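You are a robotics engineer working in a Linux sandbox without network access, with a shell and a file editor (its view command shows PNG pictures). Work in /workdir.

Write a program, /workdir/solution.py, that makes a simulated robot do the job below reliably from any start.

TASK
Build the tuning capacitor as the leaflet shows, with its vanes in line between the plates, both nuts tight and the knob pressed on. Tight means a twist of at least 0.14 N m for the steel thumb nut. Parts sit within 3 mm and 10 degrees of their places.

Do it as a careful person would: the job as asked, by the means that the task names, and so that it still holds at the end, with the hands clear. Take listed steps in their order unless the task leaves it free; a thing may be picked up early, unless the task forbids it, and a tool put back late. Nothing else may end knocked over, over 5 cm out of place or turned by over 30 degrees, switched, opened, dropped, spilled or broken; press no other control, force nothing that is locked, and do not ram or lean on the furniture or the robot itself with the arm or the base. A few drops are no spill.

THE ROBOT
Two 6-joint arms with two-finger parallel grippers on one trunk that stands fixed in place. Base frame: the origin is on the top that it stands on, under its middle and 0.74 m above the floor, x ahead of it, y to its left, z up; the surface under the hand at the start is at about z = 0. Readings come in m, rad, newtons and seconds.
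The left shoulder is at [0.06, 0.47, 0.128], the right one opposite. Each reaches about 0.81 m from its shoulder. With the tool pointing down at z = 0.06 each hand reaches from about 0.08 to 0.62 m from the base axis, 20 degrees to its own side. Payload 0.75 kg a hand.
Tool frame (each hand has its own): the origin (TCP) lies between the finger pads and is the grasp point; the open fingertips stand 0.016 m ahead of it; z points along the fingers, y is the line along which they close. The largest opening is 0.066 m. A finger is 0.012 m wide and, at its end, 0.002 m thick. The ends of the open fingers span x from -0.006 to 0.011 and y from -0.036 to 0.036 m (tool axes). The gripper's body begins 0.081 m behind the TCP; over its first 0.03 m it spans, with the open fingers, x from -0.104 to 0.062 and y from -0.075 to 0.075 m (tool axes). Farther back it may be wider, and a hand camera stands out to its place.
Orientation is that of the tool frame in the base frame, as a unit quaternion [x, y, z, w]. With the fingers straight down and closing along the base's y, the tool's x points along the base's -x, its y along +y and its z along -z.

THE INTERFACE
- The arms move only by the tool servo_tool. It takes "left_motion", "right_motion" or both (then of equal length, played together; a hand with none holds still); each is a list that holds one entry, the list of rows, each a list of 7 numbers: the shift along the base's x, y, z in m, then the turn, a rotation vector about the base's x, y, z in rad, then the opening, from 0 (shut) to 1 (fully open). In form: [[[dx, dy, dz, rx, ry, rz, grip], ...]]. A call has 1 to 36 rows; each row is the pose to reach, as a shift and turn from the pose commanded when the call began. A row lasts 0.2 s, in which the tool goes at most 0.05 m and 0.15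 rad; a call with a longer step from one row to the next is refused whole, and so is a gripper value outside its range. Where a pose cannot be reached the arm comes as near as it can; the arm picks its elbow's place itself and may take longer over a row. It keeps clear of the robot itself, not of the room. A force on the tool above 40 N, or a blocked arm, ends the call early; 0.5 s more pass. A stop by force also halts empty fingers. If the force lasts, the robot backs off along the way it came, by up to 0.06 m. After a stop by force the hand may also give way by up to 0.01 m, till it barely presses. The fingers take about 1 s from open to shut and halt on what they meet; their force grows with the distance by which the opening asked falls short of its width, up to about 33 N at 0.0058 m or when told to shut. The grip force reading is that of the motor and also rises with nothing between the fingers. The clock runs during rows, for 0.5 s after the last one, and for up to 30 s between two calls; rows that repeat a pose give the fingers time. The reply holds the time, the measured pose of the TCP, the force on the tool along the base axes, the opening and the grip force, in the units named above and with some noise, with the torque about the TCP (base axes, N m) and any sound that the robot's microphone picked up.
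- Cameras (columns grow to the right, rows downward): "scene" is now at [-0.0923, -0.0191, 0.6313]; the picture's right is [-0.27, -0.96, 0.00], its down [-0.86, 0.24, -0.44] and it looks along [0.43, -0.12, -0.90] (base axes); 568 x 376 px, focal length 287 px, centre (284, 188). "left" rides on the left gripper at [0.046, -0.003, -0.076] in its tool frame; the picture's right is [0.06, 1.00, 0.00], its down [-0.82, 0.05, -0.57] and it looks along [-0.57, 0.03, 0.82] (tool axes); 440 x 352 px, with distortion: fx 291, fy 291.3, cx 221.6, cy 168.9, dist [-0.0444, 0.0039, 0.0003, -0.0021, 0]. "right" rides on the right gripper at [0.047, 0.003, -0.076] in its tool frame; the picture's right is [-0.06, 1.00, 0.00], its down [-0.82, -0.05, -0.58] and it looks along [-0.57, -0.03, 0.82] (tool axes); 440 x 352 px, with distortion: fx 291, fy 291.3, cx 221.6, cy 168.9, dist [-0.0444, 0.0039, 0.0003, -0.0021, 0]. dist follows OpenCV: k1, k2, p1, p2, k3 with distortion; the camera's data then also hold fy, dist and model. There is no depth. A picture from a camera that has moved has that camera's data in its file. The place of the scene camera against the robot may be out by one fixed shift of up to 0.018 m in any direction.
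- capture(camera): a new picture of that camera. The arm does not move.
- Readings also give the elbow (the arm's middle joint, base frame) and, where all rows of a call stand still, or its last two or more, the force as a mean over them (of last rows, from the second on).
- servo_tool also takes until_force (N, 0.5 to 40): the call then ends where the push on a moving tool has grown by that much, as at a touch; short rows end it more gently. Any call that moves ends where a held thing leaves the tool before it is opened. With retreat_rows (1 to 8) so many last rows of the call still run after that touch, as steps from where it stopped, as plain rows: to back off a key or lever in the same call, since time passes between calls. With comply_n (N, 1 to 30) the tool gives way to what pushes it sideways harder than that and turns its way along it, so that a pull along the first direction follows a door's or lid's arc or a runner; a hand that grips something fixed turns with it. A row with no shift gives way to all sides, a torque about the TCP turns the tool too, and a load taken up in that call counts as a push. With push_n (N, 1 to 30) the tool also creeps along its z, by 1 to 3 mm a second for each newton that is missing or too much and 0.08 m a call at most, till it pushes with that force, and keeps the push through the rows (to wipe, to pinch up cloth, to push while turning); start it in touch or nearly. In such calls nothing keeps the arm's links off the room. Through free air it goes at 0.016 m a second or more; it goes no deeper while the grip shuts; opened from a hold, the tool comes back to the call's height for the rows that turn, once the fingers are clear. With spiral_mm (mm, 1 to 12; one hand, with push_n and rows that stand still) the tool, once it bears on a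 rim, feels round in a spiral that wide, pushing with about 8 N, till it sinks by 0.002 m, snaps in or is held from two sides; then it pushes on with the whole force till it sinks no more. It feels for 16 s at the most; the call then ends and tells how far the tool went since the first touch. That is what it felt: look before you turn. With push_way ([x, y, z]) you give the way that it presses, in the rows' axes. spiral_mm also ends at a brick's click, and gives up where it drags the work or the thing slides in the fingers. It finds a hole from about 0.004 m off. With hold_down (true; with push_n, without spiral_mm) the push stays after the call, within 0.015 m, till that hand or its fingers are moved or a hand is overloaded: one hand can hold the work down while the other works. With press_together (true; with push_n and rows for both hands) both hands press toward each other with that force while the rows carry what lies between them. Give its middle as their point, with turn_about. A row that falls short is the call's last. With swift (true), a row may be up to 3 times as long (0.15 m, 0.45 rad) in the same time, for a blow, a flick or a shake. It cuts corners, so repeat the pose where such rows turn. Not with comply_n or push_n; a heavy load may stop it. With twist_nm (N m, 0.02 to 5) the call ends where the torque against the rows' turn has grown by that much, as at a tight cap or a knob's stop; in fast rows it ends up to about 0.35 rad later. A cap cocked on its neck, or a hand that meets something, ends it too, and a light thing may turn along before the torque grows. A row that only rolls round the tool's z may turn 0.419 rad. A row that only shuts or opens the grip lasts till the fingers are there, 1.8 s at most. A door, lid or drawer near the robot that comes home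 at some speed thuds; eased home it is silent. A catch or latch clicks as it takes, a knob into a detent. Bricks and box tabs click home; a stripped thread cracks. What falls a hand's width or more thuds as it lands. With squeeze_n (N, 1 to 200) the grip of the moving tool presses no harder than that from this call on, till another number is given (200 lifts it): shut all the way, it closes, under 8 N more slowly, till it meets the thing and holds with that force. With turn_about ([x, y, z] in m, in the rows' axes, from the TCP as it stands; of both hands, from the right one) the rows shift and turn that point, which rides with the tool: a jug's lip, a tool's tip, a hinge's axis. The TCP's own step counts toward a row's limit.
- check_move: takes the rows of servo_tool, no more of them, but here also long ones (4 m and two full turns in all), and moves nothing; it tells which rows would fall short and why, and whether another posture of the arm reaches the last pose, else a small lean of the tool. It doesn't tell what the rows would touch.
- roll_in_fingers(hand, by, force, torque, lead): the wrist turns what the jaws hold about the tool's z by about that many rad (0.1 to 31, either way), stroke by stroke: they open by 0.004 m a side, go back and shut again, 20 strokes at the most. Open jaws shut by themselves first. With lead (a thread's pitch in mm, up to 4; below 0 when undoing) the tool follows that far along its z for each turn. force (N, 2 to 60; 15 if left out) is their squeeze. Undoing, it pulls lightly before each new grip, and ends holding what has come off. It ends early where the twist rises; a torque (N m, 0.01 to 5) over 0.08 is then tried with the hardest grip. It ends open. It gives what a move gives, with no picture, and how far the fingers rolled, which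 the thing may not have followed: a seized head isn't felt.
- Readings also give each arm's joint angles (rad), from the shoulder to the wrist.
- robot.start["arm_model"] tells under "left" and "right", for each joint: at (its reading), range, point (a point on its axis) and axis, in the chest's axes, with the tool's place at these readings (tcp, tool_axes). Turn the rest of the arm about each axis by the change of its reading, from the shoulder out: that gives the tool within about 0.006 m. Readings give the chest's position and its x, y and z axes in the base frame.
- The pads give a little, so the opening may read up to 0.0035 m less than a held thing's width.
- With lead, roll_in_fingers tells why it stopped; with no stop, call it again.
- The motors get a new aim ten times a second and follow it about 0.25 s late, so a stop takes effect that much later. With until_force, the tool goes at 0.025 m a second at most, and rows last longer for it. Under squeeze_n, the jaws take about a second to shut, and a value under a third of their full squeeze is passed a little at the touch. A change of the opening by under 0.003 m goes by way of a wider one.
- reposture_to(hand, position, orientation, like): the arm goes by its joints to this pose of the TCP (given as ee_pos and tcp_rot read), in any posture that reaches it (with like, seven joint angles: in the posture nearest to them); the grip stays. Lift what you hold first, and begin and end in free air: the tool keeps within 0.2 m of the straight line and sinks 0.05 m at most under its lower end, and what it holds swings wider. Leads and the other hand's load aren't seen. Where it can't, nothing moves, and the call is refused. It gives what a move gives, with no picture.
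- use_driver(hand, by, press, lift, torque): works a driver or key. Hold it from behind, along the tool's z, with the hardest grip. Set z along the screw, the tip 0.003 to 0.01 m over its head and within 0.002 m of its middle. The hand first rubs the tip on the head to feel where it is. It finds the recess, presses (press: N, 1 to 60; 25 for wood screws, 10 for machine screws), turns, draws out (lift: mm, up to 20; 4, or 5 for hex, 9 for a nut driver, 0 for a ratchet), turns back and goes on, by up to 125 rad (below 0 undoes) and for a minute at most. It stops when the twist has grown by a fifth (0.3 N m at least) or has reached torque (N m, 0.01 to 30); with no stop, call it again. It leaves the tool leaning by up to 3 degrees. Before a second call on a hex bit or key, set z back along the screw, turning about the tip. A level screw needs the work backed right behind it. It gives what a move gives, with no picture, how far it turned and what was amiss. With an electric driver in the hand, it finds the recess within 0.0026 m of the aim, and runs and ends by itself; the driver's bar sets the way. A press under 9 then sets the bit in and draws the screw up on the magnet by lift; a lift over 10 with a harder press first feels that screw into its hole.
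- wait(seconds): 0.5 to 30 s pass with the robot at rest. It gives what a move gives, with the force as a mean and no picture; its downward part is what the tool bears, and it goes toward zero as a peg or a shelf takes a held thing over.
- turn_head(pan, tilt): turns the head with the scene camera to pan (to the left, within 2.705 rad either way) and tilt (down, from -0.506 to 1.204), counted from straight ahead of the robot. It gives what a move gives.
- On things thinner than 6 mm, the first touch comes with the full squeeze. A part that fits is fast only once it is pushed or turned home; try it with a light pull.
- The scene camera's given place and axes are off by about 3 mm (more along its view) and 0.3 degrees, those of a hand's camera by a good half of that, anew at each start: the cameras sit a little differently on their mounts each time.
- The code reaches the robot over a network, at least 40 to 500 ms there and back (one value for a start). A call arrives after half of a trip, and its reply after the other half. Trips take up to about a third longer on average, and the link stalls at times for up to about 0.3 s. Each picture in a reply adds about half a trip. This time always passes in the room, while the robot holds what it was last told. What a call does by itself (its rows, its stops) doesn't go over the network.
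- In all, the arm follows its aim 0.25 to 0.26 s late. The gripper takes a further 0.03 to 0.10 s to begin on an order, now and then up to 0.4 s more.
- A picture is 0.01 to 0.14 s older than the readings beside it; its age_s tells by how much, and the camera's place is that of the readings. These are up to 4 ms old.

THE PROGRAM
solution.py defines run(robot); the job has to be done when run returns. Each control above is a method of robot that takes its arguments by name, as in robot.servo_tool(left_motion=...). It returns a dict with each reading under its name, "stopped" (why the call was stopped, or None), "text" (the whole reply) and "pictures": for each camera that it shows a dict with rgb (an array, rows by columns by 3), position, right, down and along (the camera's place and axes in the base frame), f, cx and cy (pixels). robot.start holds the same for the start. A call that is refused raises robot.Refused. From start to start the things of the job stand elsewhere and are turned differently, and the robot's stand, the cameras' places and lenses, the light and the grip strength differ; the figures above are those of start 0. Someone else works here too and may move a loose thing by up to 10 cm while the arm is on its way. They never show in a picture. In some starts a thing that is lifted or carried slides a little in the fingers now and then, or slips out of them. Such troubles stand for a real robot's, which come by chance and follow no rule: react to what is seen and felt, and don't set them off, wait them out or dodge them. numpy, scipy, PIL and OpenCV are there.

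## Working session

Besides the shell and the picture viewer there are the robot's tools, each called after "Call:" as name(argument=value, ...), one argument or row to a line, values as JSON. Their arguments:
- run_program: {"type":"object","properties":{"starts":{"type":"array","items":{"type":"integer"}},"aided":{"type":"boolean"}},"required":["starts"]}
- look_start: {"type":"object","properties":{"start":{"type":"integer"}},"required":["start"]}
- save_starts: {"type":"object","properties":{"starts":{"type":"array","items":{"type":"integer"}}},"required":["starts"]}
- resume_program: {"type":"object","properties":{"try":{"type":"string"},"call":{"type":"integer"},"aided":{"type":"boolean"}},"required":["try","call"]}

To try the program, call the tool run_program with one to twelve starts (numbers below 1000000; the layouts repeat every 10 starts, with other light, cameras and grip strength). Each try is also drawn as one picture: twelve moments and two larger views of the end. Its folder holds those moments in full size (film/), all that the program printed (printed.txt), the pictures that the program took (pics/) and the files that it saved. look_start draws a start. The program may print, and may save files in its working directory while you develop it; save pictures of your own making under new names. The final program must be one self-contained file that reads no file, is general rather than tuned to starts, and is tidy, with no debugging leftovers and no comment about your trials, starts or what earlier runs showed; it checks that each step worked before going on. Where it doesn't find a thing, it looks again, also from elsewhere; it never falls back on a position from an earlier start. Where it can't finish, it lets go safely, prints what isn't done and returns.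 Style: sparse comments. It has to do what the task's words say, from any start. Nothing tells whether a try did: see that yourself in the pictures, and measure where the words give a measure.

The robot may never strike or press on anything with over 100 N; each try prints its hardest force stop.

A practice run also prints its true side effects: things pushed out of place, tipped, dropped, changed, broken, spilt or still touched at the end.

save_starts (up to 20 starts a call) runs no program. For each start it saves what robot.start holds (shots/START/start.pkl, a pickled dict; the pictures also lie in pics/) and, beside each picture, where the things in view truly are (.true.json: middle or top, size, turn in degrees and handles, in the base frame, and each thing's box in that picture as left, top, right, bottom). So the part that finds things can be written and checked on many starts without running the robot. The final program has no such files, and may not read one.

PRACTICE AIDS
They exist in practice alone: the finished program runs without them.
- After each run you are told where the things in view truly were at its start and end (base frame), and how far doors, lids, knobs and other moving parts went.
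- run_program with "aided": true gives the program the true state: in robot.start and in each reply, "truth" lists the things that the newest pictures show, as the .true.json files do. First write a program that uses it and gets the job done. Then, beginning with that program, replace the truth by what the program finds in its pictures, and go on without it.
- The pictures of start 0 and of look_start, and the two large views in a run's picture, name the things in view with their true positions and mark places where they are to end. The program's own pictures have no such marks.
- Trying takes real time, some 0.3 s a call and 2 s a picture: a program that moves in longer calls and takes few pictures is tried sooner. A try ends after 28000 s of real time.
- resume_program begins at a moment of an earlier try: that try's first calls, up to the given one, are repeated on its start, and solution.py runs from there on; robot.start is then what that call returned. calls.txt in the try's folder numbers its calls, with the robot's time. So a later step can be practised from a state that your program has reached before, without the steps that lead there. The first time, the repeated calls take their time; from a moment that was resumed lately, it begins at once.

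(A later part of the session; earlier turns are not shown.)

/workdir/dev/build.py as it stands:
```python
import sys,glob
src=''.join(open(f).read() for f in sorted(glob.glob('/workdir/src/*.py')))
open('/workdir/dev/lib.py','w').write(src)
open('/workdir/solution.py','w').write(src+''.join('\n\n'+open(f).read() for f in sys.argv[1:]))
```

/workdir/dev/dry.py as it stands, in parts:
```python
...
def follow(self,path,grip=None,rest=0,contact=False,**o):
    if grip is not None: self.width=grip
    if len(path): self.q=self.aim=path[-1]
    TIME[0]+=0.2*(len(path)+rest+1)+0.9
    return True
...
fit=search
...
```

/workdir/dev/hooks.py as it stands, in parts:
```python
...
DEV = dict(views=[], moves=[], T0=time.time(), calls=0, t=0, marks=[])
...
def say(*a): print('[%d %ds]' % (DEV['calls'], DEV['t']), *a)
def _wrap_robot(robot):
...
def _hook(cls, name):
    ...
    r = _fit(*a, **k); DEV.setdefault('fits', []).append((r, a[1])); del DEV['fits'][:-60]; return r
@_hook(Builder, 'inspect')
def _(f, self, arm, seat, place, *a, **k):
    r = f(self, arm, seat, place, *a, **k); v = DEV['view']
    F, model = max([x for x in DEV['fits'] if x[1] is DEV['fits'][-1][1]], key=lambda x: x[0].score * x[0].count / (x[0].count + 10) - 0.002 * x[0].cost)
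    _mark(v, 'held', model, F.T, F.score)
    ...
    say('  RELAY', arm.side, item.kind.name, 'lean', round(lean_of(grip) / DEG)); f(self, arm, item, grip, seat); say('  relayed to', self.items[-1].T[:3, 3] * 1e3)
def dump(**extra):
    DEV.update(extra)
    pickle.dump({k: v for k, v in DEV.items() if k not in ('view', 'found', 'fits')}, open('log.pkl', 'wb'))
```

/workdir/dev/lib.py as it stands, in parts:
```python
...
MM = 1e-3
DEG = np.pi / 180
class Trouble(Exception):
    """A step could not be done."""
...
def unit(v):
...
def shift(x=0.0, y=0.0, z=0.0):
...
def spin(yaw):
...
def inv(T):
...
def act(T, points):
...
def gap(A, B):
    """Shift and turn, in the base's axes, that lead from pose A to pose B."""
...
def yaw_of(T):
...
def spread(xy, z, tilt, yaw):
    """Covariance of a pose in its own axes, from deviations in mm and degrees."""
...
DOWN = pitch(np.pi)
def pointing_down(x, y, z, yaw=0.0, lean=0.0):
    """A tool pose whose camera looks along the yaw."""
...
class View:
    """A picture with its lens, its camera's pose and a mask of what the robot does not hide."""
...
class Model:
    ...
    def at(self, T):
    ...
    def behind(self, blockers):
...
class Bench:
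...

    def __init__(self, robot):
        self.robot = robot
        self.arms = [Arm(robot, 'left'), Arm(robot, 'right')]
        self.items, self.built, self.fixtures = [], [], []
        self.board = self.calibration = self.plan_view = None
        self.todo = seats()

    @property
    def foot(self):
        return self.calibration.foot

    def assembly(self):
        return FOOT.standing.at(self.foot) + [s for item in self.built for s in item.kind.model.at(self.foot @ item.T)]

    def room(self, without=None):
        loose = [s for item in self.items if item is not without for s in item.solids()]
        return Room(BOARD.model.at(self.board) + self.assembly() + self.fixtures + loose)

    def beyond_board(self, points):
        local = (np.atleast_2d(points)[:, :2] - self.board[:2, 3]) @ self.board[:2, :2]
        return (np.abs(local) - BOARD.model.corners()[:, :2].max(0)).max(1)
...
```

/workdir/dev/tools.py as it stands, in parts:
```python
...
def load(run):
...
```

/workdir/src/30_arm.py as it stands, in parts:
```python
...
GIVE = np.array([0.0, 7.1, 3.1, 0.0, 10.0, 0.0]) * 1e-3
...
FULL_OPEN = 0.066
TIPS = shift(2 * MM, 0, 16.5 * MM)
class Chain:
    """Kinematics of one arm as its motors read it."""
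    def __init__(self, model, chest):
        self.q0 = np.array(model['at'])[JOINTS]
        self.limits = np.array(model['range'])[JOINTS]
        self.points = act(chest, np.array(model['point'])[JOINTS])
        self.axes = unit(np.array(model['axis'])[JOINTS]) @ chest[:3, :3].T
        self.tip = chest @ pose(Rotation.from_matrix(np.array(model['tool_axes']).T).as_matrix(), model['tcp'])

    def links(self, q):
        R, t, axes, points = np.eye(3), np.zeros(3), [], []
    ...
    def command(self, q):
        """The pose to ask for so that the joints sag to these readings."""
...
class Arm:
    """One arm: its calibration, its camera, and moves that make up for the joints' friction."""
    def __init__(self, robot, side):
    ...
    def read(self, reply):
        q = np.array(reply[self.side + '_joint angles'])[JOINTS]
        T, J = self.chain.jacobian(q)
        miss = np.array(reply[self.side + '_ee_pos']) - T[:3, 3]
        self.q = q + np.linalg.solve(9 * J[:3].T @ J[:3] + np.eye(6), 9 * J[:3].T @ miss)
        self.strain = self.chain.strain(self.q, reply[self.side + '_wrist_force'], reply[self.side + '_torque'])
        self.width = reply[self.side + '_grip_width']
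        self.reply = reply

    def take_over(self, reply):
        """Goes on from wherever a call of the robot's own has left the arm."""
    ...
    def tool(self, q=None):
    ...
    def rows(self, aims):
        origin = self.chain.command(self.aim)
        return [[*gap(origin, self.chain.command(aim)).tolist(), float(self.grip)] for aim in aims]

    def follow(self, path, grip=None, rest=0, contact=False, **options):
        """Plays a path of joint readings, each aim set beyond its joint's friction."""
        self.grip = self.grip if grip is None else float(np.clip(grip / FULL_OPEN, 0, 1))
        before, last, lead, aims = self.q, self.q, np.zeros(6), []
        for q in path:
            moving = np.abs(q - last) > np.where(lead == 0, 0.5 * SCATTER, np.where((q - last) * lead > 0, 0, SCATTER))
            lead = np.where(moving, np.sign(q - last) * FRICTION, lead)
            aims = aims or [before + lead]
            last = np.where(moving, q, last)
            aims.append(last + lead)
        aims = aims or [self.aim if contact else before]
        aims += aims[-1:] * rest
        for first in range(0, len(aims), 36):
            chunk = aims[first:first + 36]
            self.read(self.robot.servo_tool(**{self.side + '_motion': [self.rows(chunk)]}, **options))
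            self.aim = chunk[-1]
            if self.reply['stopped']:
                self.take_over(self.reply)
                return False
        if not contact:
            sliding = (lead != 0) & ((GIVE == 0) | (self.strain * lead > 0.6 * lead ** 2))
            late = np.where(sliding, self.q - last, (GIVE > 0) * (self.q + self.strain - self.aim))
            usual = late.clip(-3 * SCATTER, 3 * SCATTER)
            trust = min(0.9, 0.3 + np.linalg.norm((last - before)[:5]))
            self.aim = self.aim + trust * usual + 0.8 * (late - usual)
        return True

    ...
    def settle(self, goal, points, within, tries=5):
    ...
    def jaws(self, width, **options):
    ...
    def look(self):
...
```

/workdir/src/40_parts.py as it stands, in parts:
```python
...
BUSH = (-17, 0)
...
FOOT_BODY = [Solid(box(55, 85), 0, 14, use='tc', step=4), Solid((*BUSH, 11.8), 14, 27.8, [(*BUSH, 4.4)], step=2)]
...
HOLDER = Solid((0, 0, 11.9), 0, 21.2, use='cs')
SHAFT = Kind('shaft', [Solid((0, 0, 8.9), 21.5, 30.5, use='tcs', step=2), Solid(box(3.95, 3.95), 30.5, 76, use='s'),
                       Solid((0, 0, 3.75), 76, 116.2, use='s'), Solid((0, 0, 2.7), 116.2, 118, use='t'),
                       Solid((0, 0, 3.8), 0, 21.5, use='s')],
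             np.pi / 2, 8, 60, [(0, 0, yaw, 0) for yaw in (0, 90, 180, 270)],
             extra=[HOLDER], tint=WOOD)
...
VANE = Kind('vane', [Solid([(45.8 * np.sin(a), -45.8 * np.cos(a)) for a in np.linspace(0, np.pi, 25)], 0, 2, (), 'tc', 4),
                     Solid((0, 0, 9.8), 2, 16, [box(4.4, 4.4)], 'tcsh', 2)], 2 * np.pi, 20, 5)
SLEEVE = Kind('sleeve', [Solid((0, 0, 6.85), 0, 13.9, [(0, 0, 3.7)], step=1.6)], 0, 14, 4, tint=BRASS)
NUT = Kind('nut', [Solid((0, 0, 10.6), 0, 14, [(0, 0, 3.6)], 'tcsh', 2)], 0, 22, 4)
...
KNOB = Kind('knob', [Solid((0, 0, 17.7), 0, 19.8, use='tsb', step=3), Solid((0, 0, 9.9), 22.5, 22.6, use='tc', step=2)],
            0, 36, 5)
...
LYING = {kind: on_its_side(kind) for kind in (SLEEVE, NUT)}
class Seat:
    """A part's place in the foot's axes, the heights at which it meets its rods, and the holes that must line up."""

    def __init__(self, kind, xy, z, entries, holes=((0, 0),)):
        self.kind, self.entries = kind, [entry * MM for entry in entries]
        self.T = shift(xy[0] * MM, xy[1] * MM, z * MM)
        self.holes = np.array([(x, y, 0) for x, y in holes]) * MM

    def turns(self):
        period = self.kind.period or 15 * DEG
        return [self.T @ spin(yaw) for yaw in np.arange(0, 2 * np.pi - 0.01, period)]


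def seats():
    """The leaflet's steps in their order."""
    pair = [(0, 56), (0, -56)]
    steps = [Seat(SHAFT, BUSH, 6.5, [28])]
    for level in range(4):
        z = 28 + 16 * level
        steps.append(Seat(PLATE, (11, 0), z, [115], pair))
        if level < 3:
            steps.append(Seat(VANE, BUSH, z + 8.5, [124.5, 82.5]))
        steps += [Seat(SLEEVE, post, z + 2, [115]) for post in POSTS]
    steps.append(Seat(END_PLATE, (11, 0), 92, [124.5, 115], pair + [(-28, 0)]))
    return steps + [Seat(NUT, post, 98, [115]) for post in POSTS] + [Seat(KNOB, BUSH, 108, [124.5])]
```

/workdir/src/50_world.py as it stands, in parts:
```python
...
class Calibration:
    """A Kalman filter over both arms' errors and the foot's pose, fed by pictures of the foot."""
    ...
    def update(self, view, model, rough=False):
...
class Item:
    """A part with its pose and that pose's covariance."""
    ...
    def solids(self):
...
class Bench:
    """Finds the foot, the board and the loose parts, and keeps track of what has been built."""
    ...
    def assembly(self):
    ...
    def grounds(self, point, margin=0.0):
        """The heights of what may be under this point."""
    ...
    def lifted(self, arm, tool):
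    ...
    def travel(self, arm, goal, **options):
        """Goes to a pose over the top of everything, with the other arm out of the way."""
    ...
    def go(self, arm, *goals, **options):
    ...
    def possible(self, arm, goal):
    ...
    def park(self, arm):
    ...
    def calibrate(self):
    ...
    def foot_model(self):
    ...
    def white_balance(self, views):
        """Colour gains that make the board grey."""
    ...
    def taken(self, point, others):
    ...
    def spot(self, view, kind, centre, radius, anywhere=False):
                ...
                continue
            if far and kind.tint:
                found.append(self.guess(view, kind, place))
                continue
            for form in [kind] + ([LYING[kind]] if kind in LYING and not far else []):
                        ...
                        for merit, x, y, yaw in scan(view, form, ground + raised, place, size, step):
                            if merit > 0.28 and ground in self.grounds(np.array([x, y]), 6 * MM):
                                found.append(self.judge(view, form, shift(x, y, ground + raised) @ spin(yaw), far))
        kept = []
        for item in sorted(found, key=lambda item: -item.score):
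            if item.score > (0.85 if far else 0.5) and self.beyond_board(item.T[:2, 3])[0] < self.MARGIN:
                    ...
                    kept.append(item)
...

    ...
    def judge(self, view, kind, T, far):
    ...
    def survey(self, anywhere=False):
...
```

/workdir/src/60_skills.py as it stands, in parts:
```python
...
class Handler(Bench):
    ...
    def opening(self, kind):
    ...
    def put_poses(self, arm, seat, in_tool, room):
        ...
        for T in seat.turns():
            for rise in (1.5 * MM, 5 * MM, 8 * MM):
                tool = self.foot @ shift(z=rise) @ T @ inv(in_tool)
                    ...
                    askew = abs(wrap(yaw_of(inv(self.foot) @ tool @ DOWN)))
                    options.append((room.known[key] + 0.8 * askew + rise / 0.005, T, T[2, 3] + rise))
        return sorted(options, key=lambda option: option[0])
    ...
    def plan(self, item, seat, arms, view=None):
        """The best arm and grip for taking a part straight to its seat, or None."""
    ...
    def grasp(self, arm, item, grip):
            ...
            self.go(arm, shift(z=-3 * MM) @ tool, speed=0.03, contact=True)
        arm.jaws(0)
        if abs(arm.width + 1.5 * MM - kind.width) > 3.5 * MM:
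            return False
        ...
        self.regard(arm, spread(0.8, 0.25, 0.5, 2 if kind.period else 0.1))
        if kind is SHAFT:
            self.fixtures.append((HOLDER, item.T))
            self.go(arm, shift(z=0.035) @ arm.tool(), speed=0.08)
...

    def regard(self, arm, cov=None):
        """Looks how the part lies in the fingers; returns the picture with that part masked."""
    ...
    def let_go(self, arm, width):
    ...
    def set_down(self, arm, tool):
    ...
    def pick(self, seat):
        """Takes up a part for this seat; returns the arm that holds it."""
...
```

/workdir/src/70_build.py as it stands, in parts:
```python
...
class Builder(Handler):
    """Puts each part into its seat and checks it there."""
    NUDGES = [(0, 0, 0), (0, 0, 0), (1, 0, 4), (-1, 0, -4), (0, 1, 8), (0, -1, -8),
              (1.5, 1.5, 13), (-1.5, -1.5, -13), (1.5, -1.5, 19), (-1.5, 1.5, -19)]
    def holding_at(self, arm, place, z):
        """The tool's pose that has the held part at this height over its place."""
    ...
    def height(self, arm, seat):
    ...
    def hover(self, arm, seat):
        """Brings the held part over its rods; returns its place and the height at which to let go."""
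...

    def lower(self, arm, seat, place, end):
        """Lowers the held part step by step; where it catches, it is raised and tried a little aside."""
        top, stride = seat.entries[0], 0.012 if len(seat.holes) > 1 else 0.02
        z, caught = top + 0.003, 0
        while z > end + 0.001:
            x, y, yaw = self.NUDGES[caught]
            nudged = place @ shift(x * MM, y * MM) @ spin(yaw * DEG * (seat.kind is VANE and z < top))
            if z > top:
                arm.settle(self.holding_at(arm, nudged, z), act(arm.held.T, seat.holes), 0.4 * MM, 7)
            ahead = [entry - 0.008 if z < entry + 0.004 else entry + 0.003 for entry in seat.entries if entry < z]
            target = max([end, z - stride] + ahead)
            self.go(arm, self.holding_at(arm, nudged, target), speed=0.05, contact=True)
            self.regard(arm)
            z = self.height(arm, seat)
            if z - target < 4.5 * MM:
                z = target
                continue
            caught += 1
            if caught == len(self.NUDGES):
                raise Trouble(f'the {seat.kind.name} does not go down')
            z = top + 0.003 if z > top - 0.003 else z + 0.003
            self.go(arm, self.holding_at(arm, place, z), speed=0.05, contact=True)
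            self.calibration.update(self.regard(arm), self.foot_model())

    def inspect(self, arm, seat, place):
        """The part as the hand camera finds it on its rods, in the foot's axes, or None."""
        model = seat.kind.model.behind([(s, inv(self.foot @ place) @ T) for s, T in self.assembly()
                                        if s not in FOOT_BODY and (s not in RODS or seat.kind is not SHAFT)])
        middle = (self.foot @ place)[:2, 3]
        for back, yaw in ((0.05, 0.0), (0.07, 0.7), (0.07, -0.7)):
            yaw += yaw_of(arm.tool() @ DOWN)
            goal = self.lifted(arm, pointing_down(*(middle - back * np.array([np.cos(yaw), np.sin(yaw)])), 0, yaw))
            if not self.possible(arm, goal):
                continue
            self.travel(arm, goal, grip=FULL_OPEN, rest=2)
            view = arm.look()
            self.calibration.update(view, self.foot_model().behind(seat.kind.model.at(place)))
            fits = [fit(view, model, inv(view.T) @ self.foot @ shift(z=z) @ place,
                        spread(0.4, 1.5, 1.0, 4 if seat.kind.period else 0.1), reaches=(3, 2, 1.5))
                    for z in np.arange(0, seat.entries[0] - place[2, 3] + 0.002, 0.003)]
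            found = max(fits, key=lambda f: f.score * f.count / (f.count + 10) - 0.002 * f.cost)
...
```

```bash
cd /workdir && python3 - <<'EOF'
def sub(path, old, new, count=1):
    s = open(path).read()
    assert s.count(old) >= 1, (path, old)
    open(path, 'w').write(s.replace(old, new, count))
sub('src/30_arm.py', '''        origin = self.chain.command(self.aim)
        return [[*gap(origin, self.chain.command(aim)).tolist(), float(self.grip)] for aim in aims]
''', '''        origin, rows, last = self.chain.command(self.aim), [], np.zeros(3)
        for aim in aims:
            way = gap(origin, self.chain.command(aim))
            last = min(way[3:], way[3:] - 2 * np.pi * unit(way[3:]), key=lambda r: np.linalg.norm(r - last))
            rows.append([*way[:3].tolist(), *last.tolist(), float(self.grip)])
        return rows

    def play(self, rows, aim, **options):
        self.read(self.robot.servo_tool(**{self.side + '_motion': [rows]}, **options))
        self.aim = aim
        if self.reply['stopped']:
            self.take_over(self.reply)
        return not self.reply['stopped']

    def roll(self, angle, step=0.4, **options):
        """Turns the last joint alone."""
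        axis = self.chain.command(self.aim)[:3, 2]
        angles = np.linspace(0, angle, int(abs(angle) / step) + 2)[1:]
        rows = [[0.0, 0.0, 0.0, *(axis * a).tolist(), float(self.grip)] for a in [*angles, angle, angle]]
        return self.play(rows, self.aim + [0, 0, 0, 0, 0, angle], **options)
''')
sub('src/30_arm.py', '''            self.read(self.robot.servo_tool(**{self.side + '_motion': [self.rows(chunk)]}, **options))
            self.aim = chunk[-1]
            if self.reply['stopped']:
                self.take_over(self.reply)
                return False
        if not contact:
''', '''            if not self.play(self.rows(chunk), chunk[-1], **options):
                return False
        if contact and path and self.push < 9:
            self.aim = self.aim + 0.35 * (GIVE > 0) * (self.q + self.strain - self.aim).clip(-0.01, 0.01)
        if not contact:
''')
sub('src/30_arm.py', "        self.reply = reply\n", "        self.push, self.twist = reply[self.side + '_wrist_force'][2], reply[self.side + '_torque'][2]\n        self.reply = reply\n")
sub('src/50_world.py', '''                            if merit > 0.28 and ground in self.grounds(np.array([x, y]), 6 * MM):
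                                found.append(self.judge(view, form, shift(x, y, ground + raised) @ spin(yaw), far))
''', '''                            if merit > 0.28 and ground in self.grounds(np.array([x, y]), 6 * MM):
                                found += [self.judge(view, form, shift(x, y, ground + raised) @ spin(yaw + other), far)
                                          for other in ([0] if form is kind else np.arange(4) * np.pi / 2)]
''')
sub('src/40_parts.py', '''        z = 28 + 16 * level''', '''        z = 29.2 + 16 * level''')
sub('src/40_parts.py', "z + 8.5, [124.5, 82.5]", "z + 8, [124.5, 82.5]")
sub('src/40_parts.py', "Seat(SLEEVE, post, z + 2, [115])", "Seat(SLEEVE, post, z + 1.7, [115])")
sub('src/40_parts.py', "(11, 0), 92, [124.5, 115]", "(11, 0), 93.2, [124.5, 115]")
sub('src/40_parts.py', "Seat(NUT, post, 98, [115])", "Seat(NUT, post, 99.2, [115], stop=105)")
sub('src/40_parts.py', "Seat(KNOB, BUSH, 108, [124.5])", "Seat(KNOB, BUSH, 107, [124.5], stop=109)")
sub('src/40_parts.py', '''    def __init__(self, kind, xy, z, entries, holes=((0, 0),)):
        self.kind, self.entries = kind, [entry * MM for entry in entries]
''', '''    def __init__(self, kind, xy, z, entries, holes=((0, 0),), stop=0):
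        self.kind, self.entries, self.stop = kind, [entry * MM for entry in entries], stop * MM
''')
sub('src/40_parts.py', '''    """A part's place in the foot's axes, the heights at which it meets its rods, and the holes that must line up."""''',
 '''    """A part's place in the foot's axes.

    entries are the heights at which its holes meet a rod; below stop it goes only by being turned or pressed.
    """''')
sub('src/60_skills.py', "for rise in (1.5 * MM, 5 * MM, 8 * MM):", "for rise in (1 * MM, 4 * MM, 7 * MM):")
sub('src/60_skills.py', "T, T[2, 3] + rise))", "T, max(seat.stop, T[2, 3] + rise)))")
sub('src/60_skills.py', "        arm.jaws(0)\n", "        arm.jaws(0, squeeze_n=200)\n")
EOF
python3 - <<'EOF'
s=open('/workdir/src/70_build.py').read()
a=s.index('    def lower(self')
s=s[:a]+'''    def lower(self, arm, seat, place, end):
        """Lowers the held part step by step; where it catches, it is raised and tried a little aside."""
        top, stride = seat.entries[0], 0.014 if len(seat.holes) > 1 else 0.022
        z, nudge = min(top + 0.003, self.height(arm, seat)), 0
        for _ in range(30):
            x, y, yaw = self.NUDGES[nudge]
            nudged = place @ shift(x * MM, y * MM) @ spin(yaw * DEG * (seat.kind is VANE and z < top))
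            if z > top:
                arm.settle(self.holding_at(arm, nudged, z), act(arm.held.T, seat.holes), 0.5 * MM, 5)
            ahead = [entry - 0.007 if z < entry + 0.005 else entry + 0.003 for entry in seat.entries if entry < z]
            target = max([end, z - stride] + ahead)
            self.go(arm, self.holding_at(arm, nudged, target), speed=0.05, contact=True)
            self.regard(arm)
            z = self.height(arm, seat)
            if z - target < (3 if arm.push > 11 else 6.2) * MM:
                if target <= end:
                    return
                z, nudge = target, 0
                continue
            nudge += 1
            if nudge == len(self.NUDGES):
                break
            z = top + 0.003 if z > top - 0.003 else z + 0.003
            self.go(arm, self.holding_at(arm, place, z), speed=0.05, contact=True)
            self.calibration.update(self.regard(arm), self.foot_model())
        raise Trouble(f'the {seat.kind.name} does not go down')

    def screw(self, arm, seat, place):
        """Runs the nut down its thread with a light grip and tightens it with a hard one."""
        in_tool, width = arm.held.T, self.opening(NUT)
        arm.jaws(0, squeeze_n=12)
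        for _ in range(16):
            if not arm.roll(self.STROKE - arm.q[5], twist_nm=0.1):
                break
            arm.jaws(width)
            arm.held = None
            arm.roll(-self.STROKE - arm.q[5])
            found = self.find_on_rods(arm.look(), seat, place)
            z = (place if found is None else found)[2, 3]
            goal = self.foot @ pointing_down(*place[:2, 3], z + in_tool[2, 3] - MM, yaw_of(inv(self.foot) @ arm.tool() @ DOWN))
            arm.settle(goal, [(0, 0, in_tool[2, 3])], 0.7 * MM, 3)
            arm.jaws(0)
        if arm.q[5] > 1.5:
            arm.jaws(width)
            arm.roll(-2)
        arm.jaws(0, squeeze_n=200)
        for _ in range(20):
            arm.roll(0.02)
            if abs(arm.twist) > 0.3:
                break

    def press(self, arm, seat, place):
        for depth in np.arange(2, 16, 3) * MM:
            self.go(arm, self.holding_at(arm, place, place[2, 3] - depth), speed=0.02, rest=2, contact=True)
            if arm.push > 20:
                break
        self.regard(arm)
        home = arm.push > 20 and self.height(arm, seat) < place[2, 3] + 1.5 * MM
        self.go(arm, self.holding_at(arm, place, self.height(arm, seat)), speed=0.03, contact=True)
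        if not home:
            raise Trouble('the knob does not go home')

    def find_on_rods(self, view, seat, place):
        """The part's pose on its rods, in the foot's axes, as this picture shows it; or None."""
        others = [(s, inv(self.foot @ place) @ T) for s, T in self.assembly() if s not in FOOT_BODY]
        self.calibration.update(view, self.foot_model().behind(seat.kind.model.at(place)))

        def trial(z, yaw=0.0):
            T = shift(z=z) @ place @ spin(yaw)
            model = seat.kind.model.behind([(s, inv(T) @ place @ own) for s, own in others])
            found = fit(view, model, inv(view.T) @ self.foot @ T, spread(0.4, 1.5, 1.0, 4 if seat.kind.period else 0.1),
                        reaches=(3, 2, 1.5))
            return found.score * found.count / (found.count + 10) - 0.002 * found.cost, z, found

        trials = [trial(z) for z in np.arange(0, seat.entries[0] - place[2, 3] + 0.002, 0.003)]
        if seat.kind is VANE:
            trials += [trial(max(trials, key=lambda t: t[0])[1], yaw * DEG) for yaw in range(-42, 43, 6)]
        found = max(trials, key=lambda t: t[0])[2]
        return inv(self.foot) @ view.T @ found.T if found.score > 0.5 and found.count > 15 else None

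    def inspect(self, arm, seat, place):
        """Looks for the part on its rods, from up to three sides."""
        middle, heading = (self.foot @ place)[:2, 3], yaw_of(arm.tool() @ DOWN)
        for back, yaw in ((0.05, heading), (0.07, heading + 0.7), (0.07, heading - 0.7), (0.06, yaw_of(self.foot))):
            goal = self.lifted(arm, pointing_down(*(middle - back * np.array([np.cos(yaw), np.sin(yaw)])), 0, yaw))
            if self.possible(arm, goal):
                self.travel(arm, goal, grip=FULL_OPEN, rest=2)
                found = self.find_on_rods(arm.look(), seat, place)
                if found is not None:
                    return found
        return None

    def regrip(self, arm, seat, found):
        """Takes hold again of a part that hangs on its rods above its seat."""
        item, room = Item(seat.kind, self.foot @ found, None), self.room()
        choice = self.plan(item, seat, [arm]) or self.plan(item, seat, self.arms)
        if not choice:
            raise Trouble(f'the {seat.kind.name} hangs out of reach')
        arm, grip = choice
        over = shift(z=0.02) @ item.T @ grip
        self.travel(arm, over, grip=self.opening(seat.kind))
        arm.settle(over, [TIPS[:3, 3]], 1.0 * MM)
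        self.go(arm, item.T @ grip, speed=0.06)
        if not self.close_on(arm, item, grip):
            raise Trouble(f'the {seat.kind.name} could not be taken hold of')
        turns = sorted(seat.turns(), key=lambda T: abs(yaw_of(inv(T) @ found)))
        return arm, turns[0], max(seat.stop, seat.T[2, 3] + MM)

    def unload(self):
        """Gets both hands empty and clear; what they hold is put back where it was taken."""
        for arm in self.arms:
            if arm.held and arm.width > arm.held.kind.width - 6 * MM:
                try:
                    self.go(arm, self.lifted(arm, arm.tool()), speed=0.08)
                    self.regard(arm)
                    self.set_down(arm, arm.held.origin @ inv(arm.held.T))
                except Trouble as trouble:
                    print(trouble)
            if arm.held or arm.tool()[2, 3] < self.CEILING:
                self.let_go(arm, max(arm.width, arm.held.kind.width if arm.held else 0) + 6 * MM)

    def install(self, seat):
        """Takes a part to its seat, and after a mishap goes on with what is found."""
        arm, place, found = self.arms[1], seat.T, None
        for _ in range(5):
            done = False
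            try:
                if found is None:
                    arm = self.pick(seat)
                    place, end = self.hover(arm, seat)
                else:
                    arm, place, end = self.regrip(arm, seat, found)
                self.lower(arm, seat, place, end)
                if seat.kind is NUT:
                    self.screw(arm, seat, place)
                if seat.kind is KNOB:
                    self.press(arm, seat, place)
                self.let_go(arm, seat.kind.width + 6 * MM)
                done = True
            except Trouble as trouble:
                print(trouble)
                self.unload()
            found = self.inspect(arm, seat, place)
            if done if found is None else found[2, 3] < place[2, 3] + 3 * MM and (done or not seat.stop):
                self.built.append(Item(seat.kind, place, None))
                return
            if found is None:
                self.survey(anywhere=True)
        raise Trouble(f'the {seat.kind.name} is not in its place')

    def prepare(self):
        views = self.calibrate()
        self.survey()
        for arm in self.arms:
            arm.balance = self.white_balance([view for view in views if view.arm is arm])

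    def build(self):
        while self.todo:
            self.install(self.todo[0])
            self.todo.pop(0)
        for arm in self.arms:
            self.park(arm)
'''
s=s.replace("    NUDGES = [","    STROKE = 2.8\n    NUDGES = [")
open('/workdir/src/70_build.py','w').write(s)
s=open('/workdir/src/60_skills.py').read()
old=s[s.index("        arm.jaws(0, squeeze_n=200)\n"):s.index("        if kind is SHAFT:\n            self.fixtures")]
s=s.replace(old,'''        if not self.close_on(arm, item, grip):
            return False
        self.items.remove(item)
''')
s=s.replace('''    def regard(self, arm, cov=None):''','''    def close_on(self, arm, item, grip):
        arm.jaws(0, squeeze_n=200)
        if abs(arm.width + 1.5 * MM - item.kind.width) > 3.5 * MM:
            return False
        arm.held = Item(item.kind, inv(arm.tool()) @ item.T, None)
        arm.held.T[1, 3] = inv(grip)[1, 3]
        arm.held.origin = item.T
        self.regard(arm, spread(0.8, 0.25, 0.5, 2 if item.kind.period else 0.1))
        return True

    def regard(self, arm, cov=None):''')
open('/workdir/src/60_skills.py','w').write(s)
s=open('/workdir/dev/hooks.py').read()
s=s.replace('''@_hook(Builder, 'inspect')
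def _(f, self, arm, seat, place, *a, **k):
    r = f(self, arm, seat, place, *a, **k); v = DEV['view']
    F, model = max([x for x in DEV['fits'] if x[1] is DEV['fits'][-1][1]], key=''','''@_hook(Builder, 'find_on_rods')
def _(f, self, v, seat, place, *a, **k):
    DEV['fits'] = []; r = f(self, v, seat, place, *a, **k)
    F, model = max([x for x in DEV['fits'] if x[1].solids[0][0] is seat.kind.model.solids[0][0]], key=''')
s=s.replace('''def dump(**extra):''','''@_hook(Arm, 'roll')
def _(f, self, angle, *a, **k):
    r = f(self, angle, *a, **k); say('   roll %.2f -> q6 %.3f aim %.3f' % (angle, self.q[5], self.aim[5]), 'M', np.array(self.reply[self.side + '_torque']), 'F', np.array(self.reply[self.side + '_wrist_force']), 'w %.1f' % (self.width * 1e3), self.tool()[:3, 3] * 1e3); return r
_KINDS = {k.name: k for k in Bench.KINDS + list(LYING.values())}
def checkpoint(h, **extra):
    it = lambda i: i and (i.kind.name, i.T, i.cov, i.score, getattr(i, 'origin', None))
    arms = [dict({k: v for k, v in a.__dict__.items() if k not in ('robot', 'reply', 'held', 'chain')}, chain=a.chain.__dict__, held=it(a.held)) for a in h.arms]
    st = dict(arms=arms, foot=h.foot, P=h.calibration.P, board=h.board, items=[it(i) for i in h.items], built=[it(i) for i in h.built], fixtures=[T for _, T in h.fixtures], todo=len(h.todo), plan=h.plan_view.rec, planT=h.plan_view.T, extra=extra)
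    DEV.setdefault('states', {})[DEV['calls']] = pickle.dumps(st); say('CHECKPOINT', DEV['calls'])
def restore(robot, blob):
    st = pickle.loads(blob); h = Builder.__new__(Builder); h.robot = robot; h.arms = []
    def it(r):
        if not r: return None
        i = Item(_KINDS[r[0]], r[1], r[2], r[3]); i.origin = r[4]; return i
    for d in st['arms']:
        a = Arm.__new__(Arm); a.__dict__.update(d); a.robot = robot; a.chain = Chain.__new__(Chain); a.chain.__dict__.update(d['chain']); a.held = it(d['held']); h.arms.append(a)
    h.calibration = Calibration(h.arms, st['foot']); h.calibration.P = st['P']; h.board = st['board']
    h.items = [it(r) for r in st['items']]; h.built = [it(r) for r in st['built']]; h.fixtures = [(HOLDER, T) for T in st['fixtures']]; h.todo = seats()[20 - st['todo']:]
    d, T = st['plan'], st['planT']
    h.plan_view = View(dict(rgb=cv2.imdecode(d['png'], 1), f=d['f'][0], fy=d['f'][1], cx=d['c'][0] + .5, cy=d['c'][1] + .5, dist=d['dist'], right=T[:3, 0], down=T[:3, 1], along=T[:3, 2], position=T[:3, 3])); h.plan_view.rec = d
    for a in h.arms: a.read(robot.start) if a.side + '_joint angles' in robot.start else None
    return h, st['extra']
@_hook(Builder, 'install')
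def _(f, self, seat):
    DEV['tag'] = seat.kind.name; say('STEP', 20 - len(self.todo), seat.kind.name); checkpoint(self); f(self, seat); dump()
@_hook(Builder, 'screw')
def _(f, self, arm, seat, place):
    checkpoint(self, side=self.arms.index(arm), place=place); return f(self, arm, seat, place)
def dump(**extra):''')
open('/workdir/dev/hooks.py','w').write(s)
EOF
cat > dev/full.py <<'EOF'
def run(robot):
    robot = _wrap_robot(robot)
    try:
        h = Builder(robot); h.prepare(); h.build()
    except Exception: traceback.print_exc(file=sys.stdout)
    finally: dump(); print('real', time.time() - DEV['T0'], 'cpu', time.process_time()); print('\n' * 1500)
EOF
sed -i 's/^    if len(path): self.q=self.aim=path\[-1\]/    self.push=5\n    if len(path): self.q=self.aim=path[-1]/; s/^Builder.screw=.*/Builder.screw=Builder.press=lambda *a:None/' dev/dry.py
python3 dev/dry.py 3 2>&1 | grep -v -E "grasp|put end" | tr '\n' ' ' | cut -c1-900; python3 dev/build.py dev/hooks.py dev/full.py; python3 - <<'EOF'
exec(open('/workdir/dev/tools.py').read())
st=pickle.load(open('shots/9/start.pkl','rb'))
class R: start=st
for s in ('left','right'):
    A=Arm(R,s); T,ax,pt=A.chain.links(A.q); print(ax[5]@T[:3,:3],act(inv(T),pt[5])*1e3)
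EOF
```

```text
shaft cpu 0.8 sim 44 plate cpu 1.1 sim 57 vane cpu 2.2 sim 56 sleeve cpu 3.0 sim 48 sleeve cpu 3.5 sim 55 plate cpu 1.2 sim 55 vane cpu 2.1 sim 51 sleeve cpu 3.5 sim 49 sleeve cpu 2.7 sim 48 plate cpu 1.3 sim 52 vane cpu 2.4 sim 50 sleeve cpu 3.3 sim 44 sleeve cpu 3.2 sim 48 plate cpu 1.0 sim 47 sleeve cpu 2.8 sim 43 sleeve cpu 4.3 sim 47 end plate cpu 0.7 sim 43 nut cpu 2.8 sim 39 nut cpu 3.5 sim 39 knob cpu 2.4 sim 40 
[-0.  0. -1.] [ -0.06  -0.03 -94.91]
[0. 0. 1.] [ -0.     0.04 -95.  ]
```

```bash
cd /workdir && python3 - <<'EOF'
def sub(path, old, new, count=1):
    s = open(path).read()
    assert s.count(old) >= 1, (path, old)
    open(path, 'w').write(s.replace(old, new, count))
sub('src/30_arm.py', "model['tcp'])\n", "model['tcp'])\n        self.handed = np.sign(self.axes[5] @ self.tip[:3, 2])\n")
sub('src/30_arm.py', "[0, 0, 0, 0, 0, angle]", "[0, 0, 0, 0, 0, angle * self.chain.handed]")
sub('src/30_arm.py', '''    def roll(self, angle, step=0.4, **options):
        """Turns the last joint alone."""''', '''    @property
    def wrist(self):
        return self.q[5] * self.chain.handed

    def roll(self, angle, step=0.4, **options):
        """Turns the tool about its z with the last joint alone."""''')
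sub('src/70_build.py', "self.STROKE - arm.q[5]", "self.STROKE - arm.wrist", 5)
sub('src/70_build.py', "if arm.q[5] > 1.5", "if arm.wrist > 1.5")
EOF
python3 dev/build.py dev/hooks.py dev/full.py; python3 -c "import solution"
```

```text
(no output)
```

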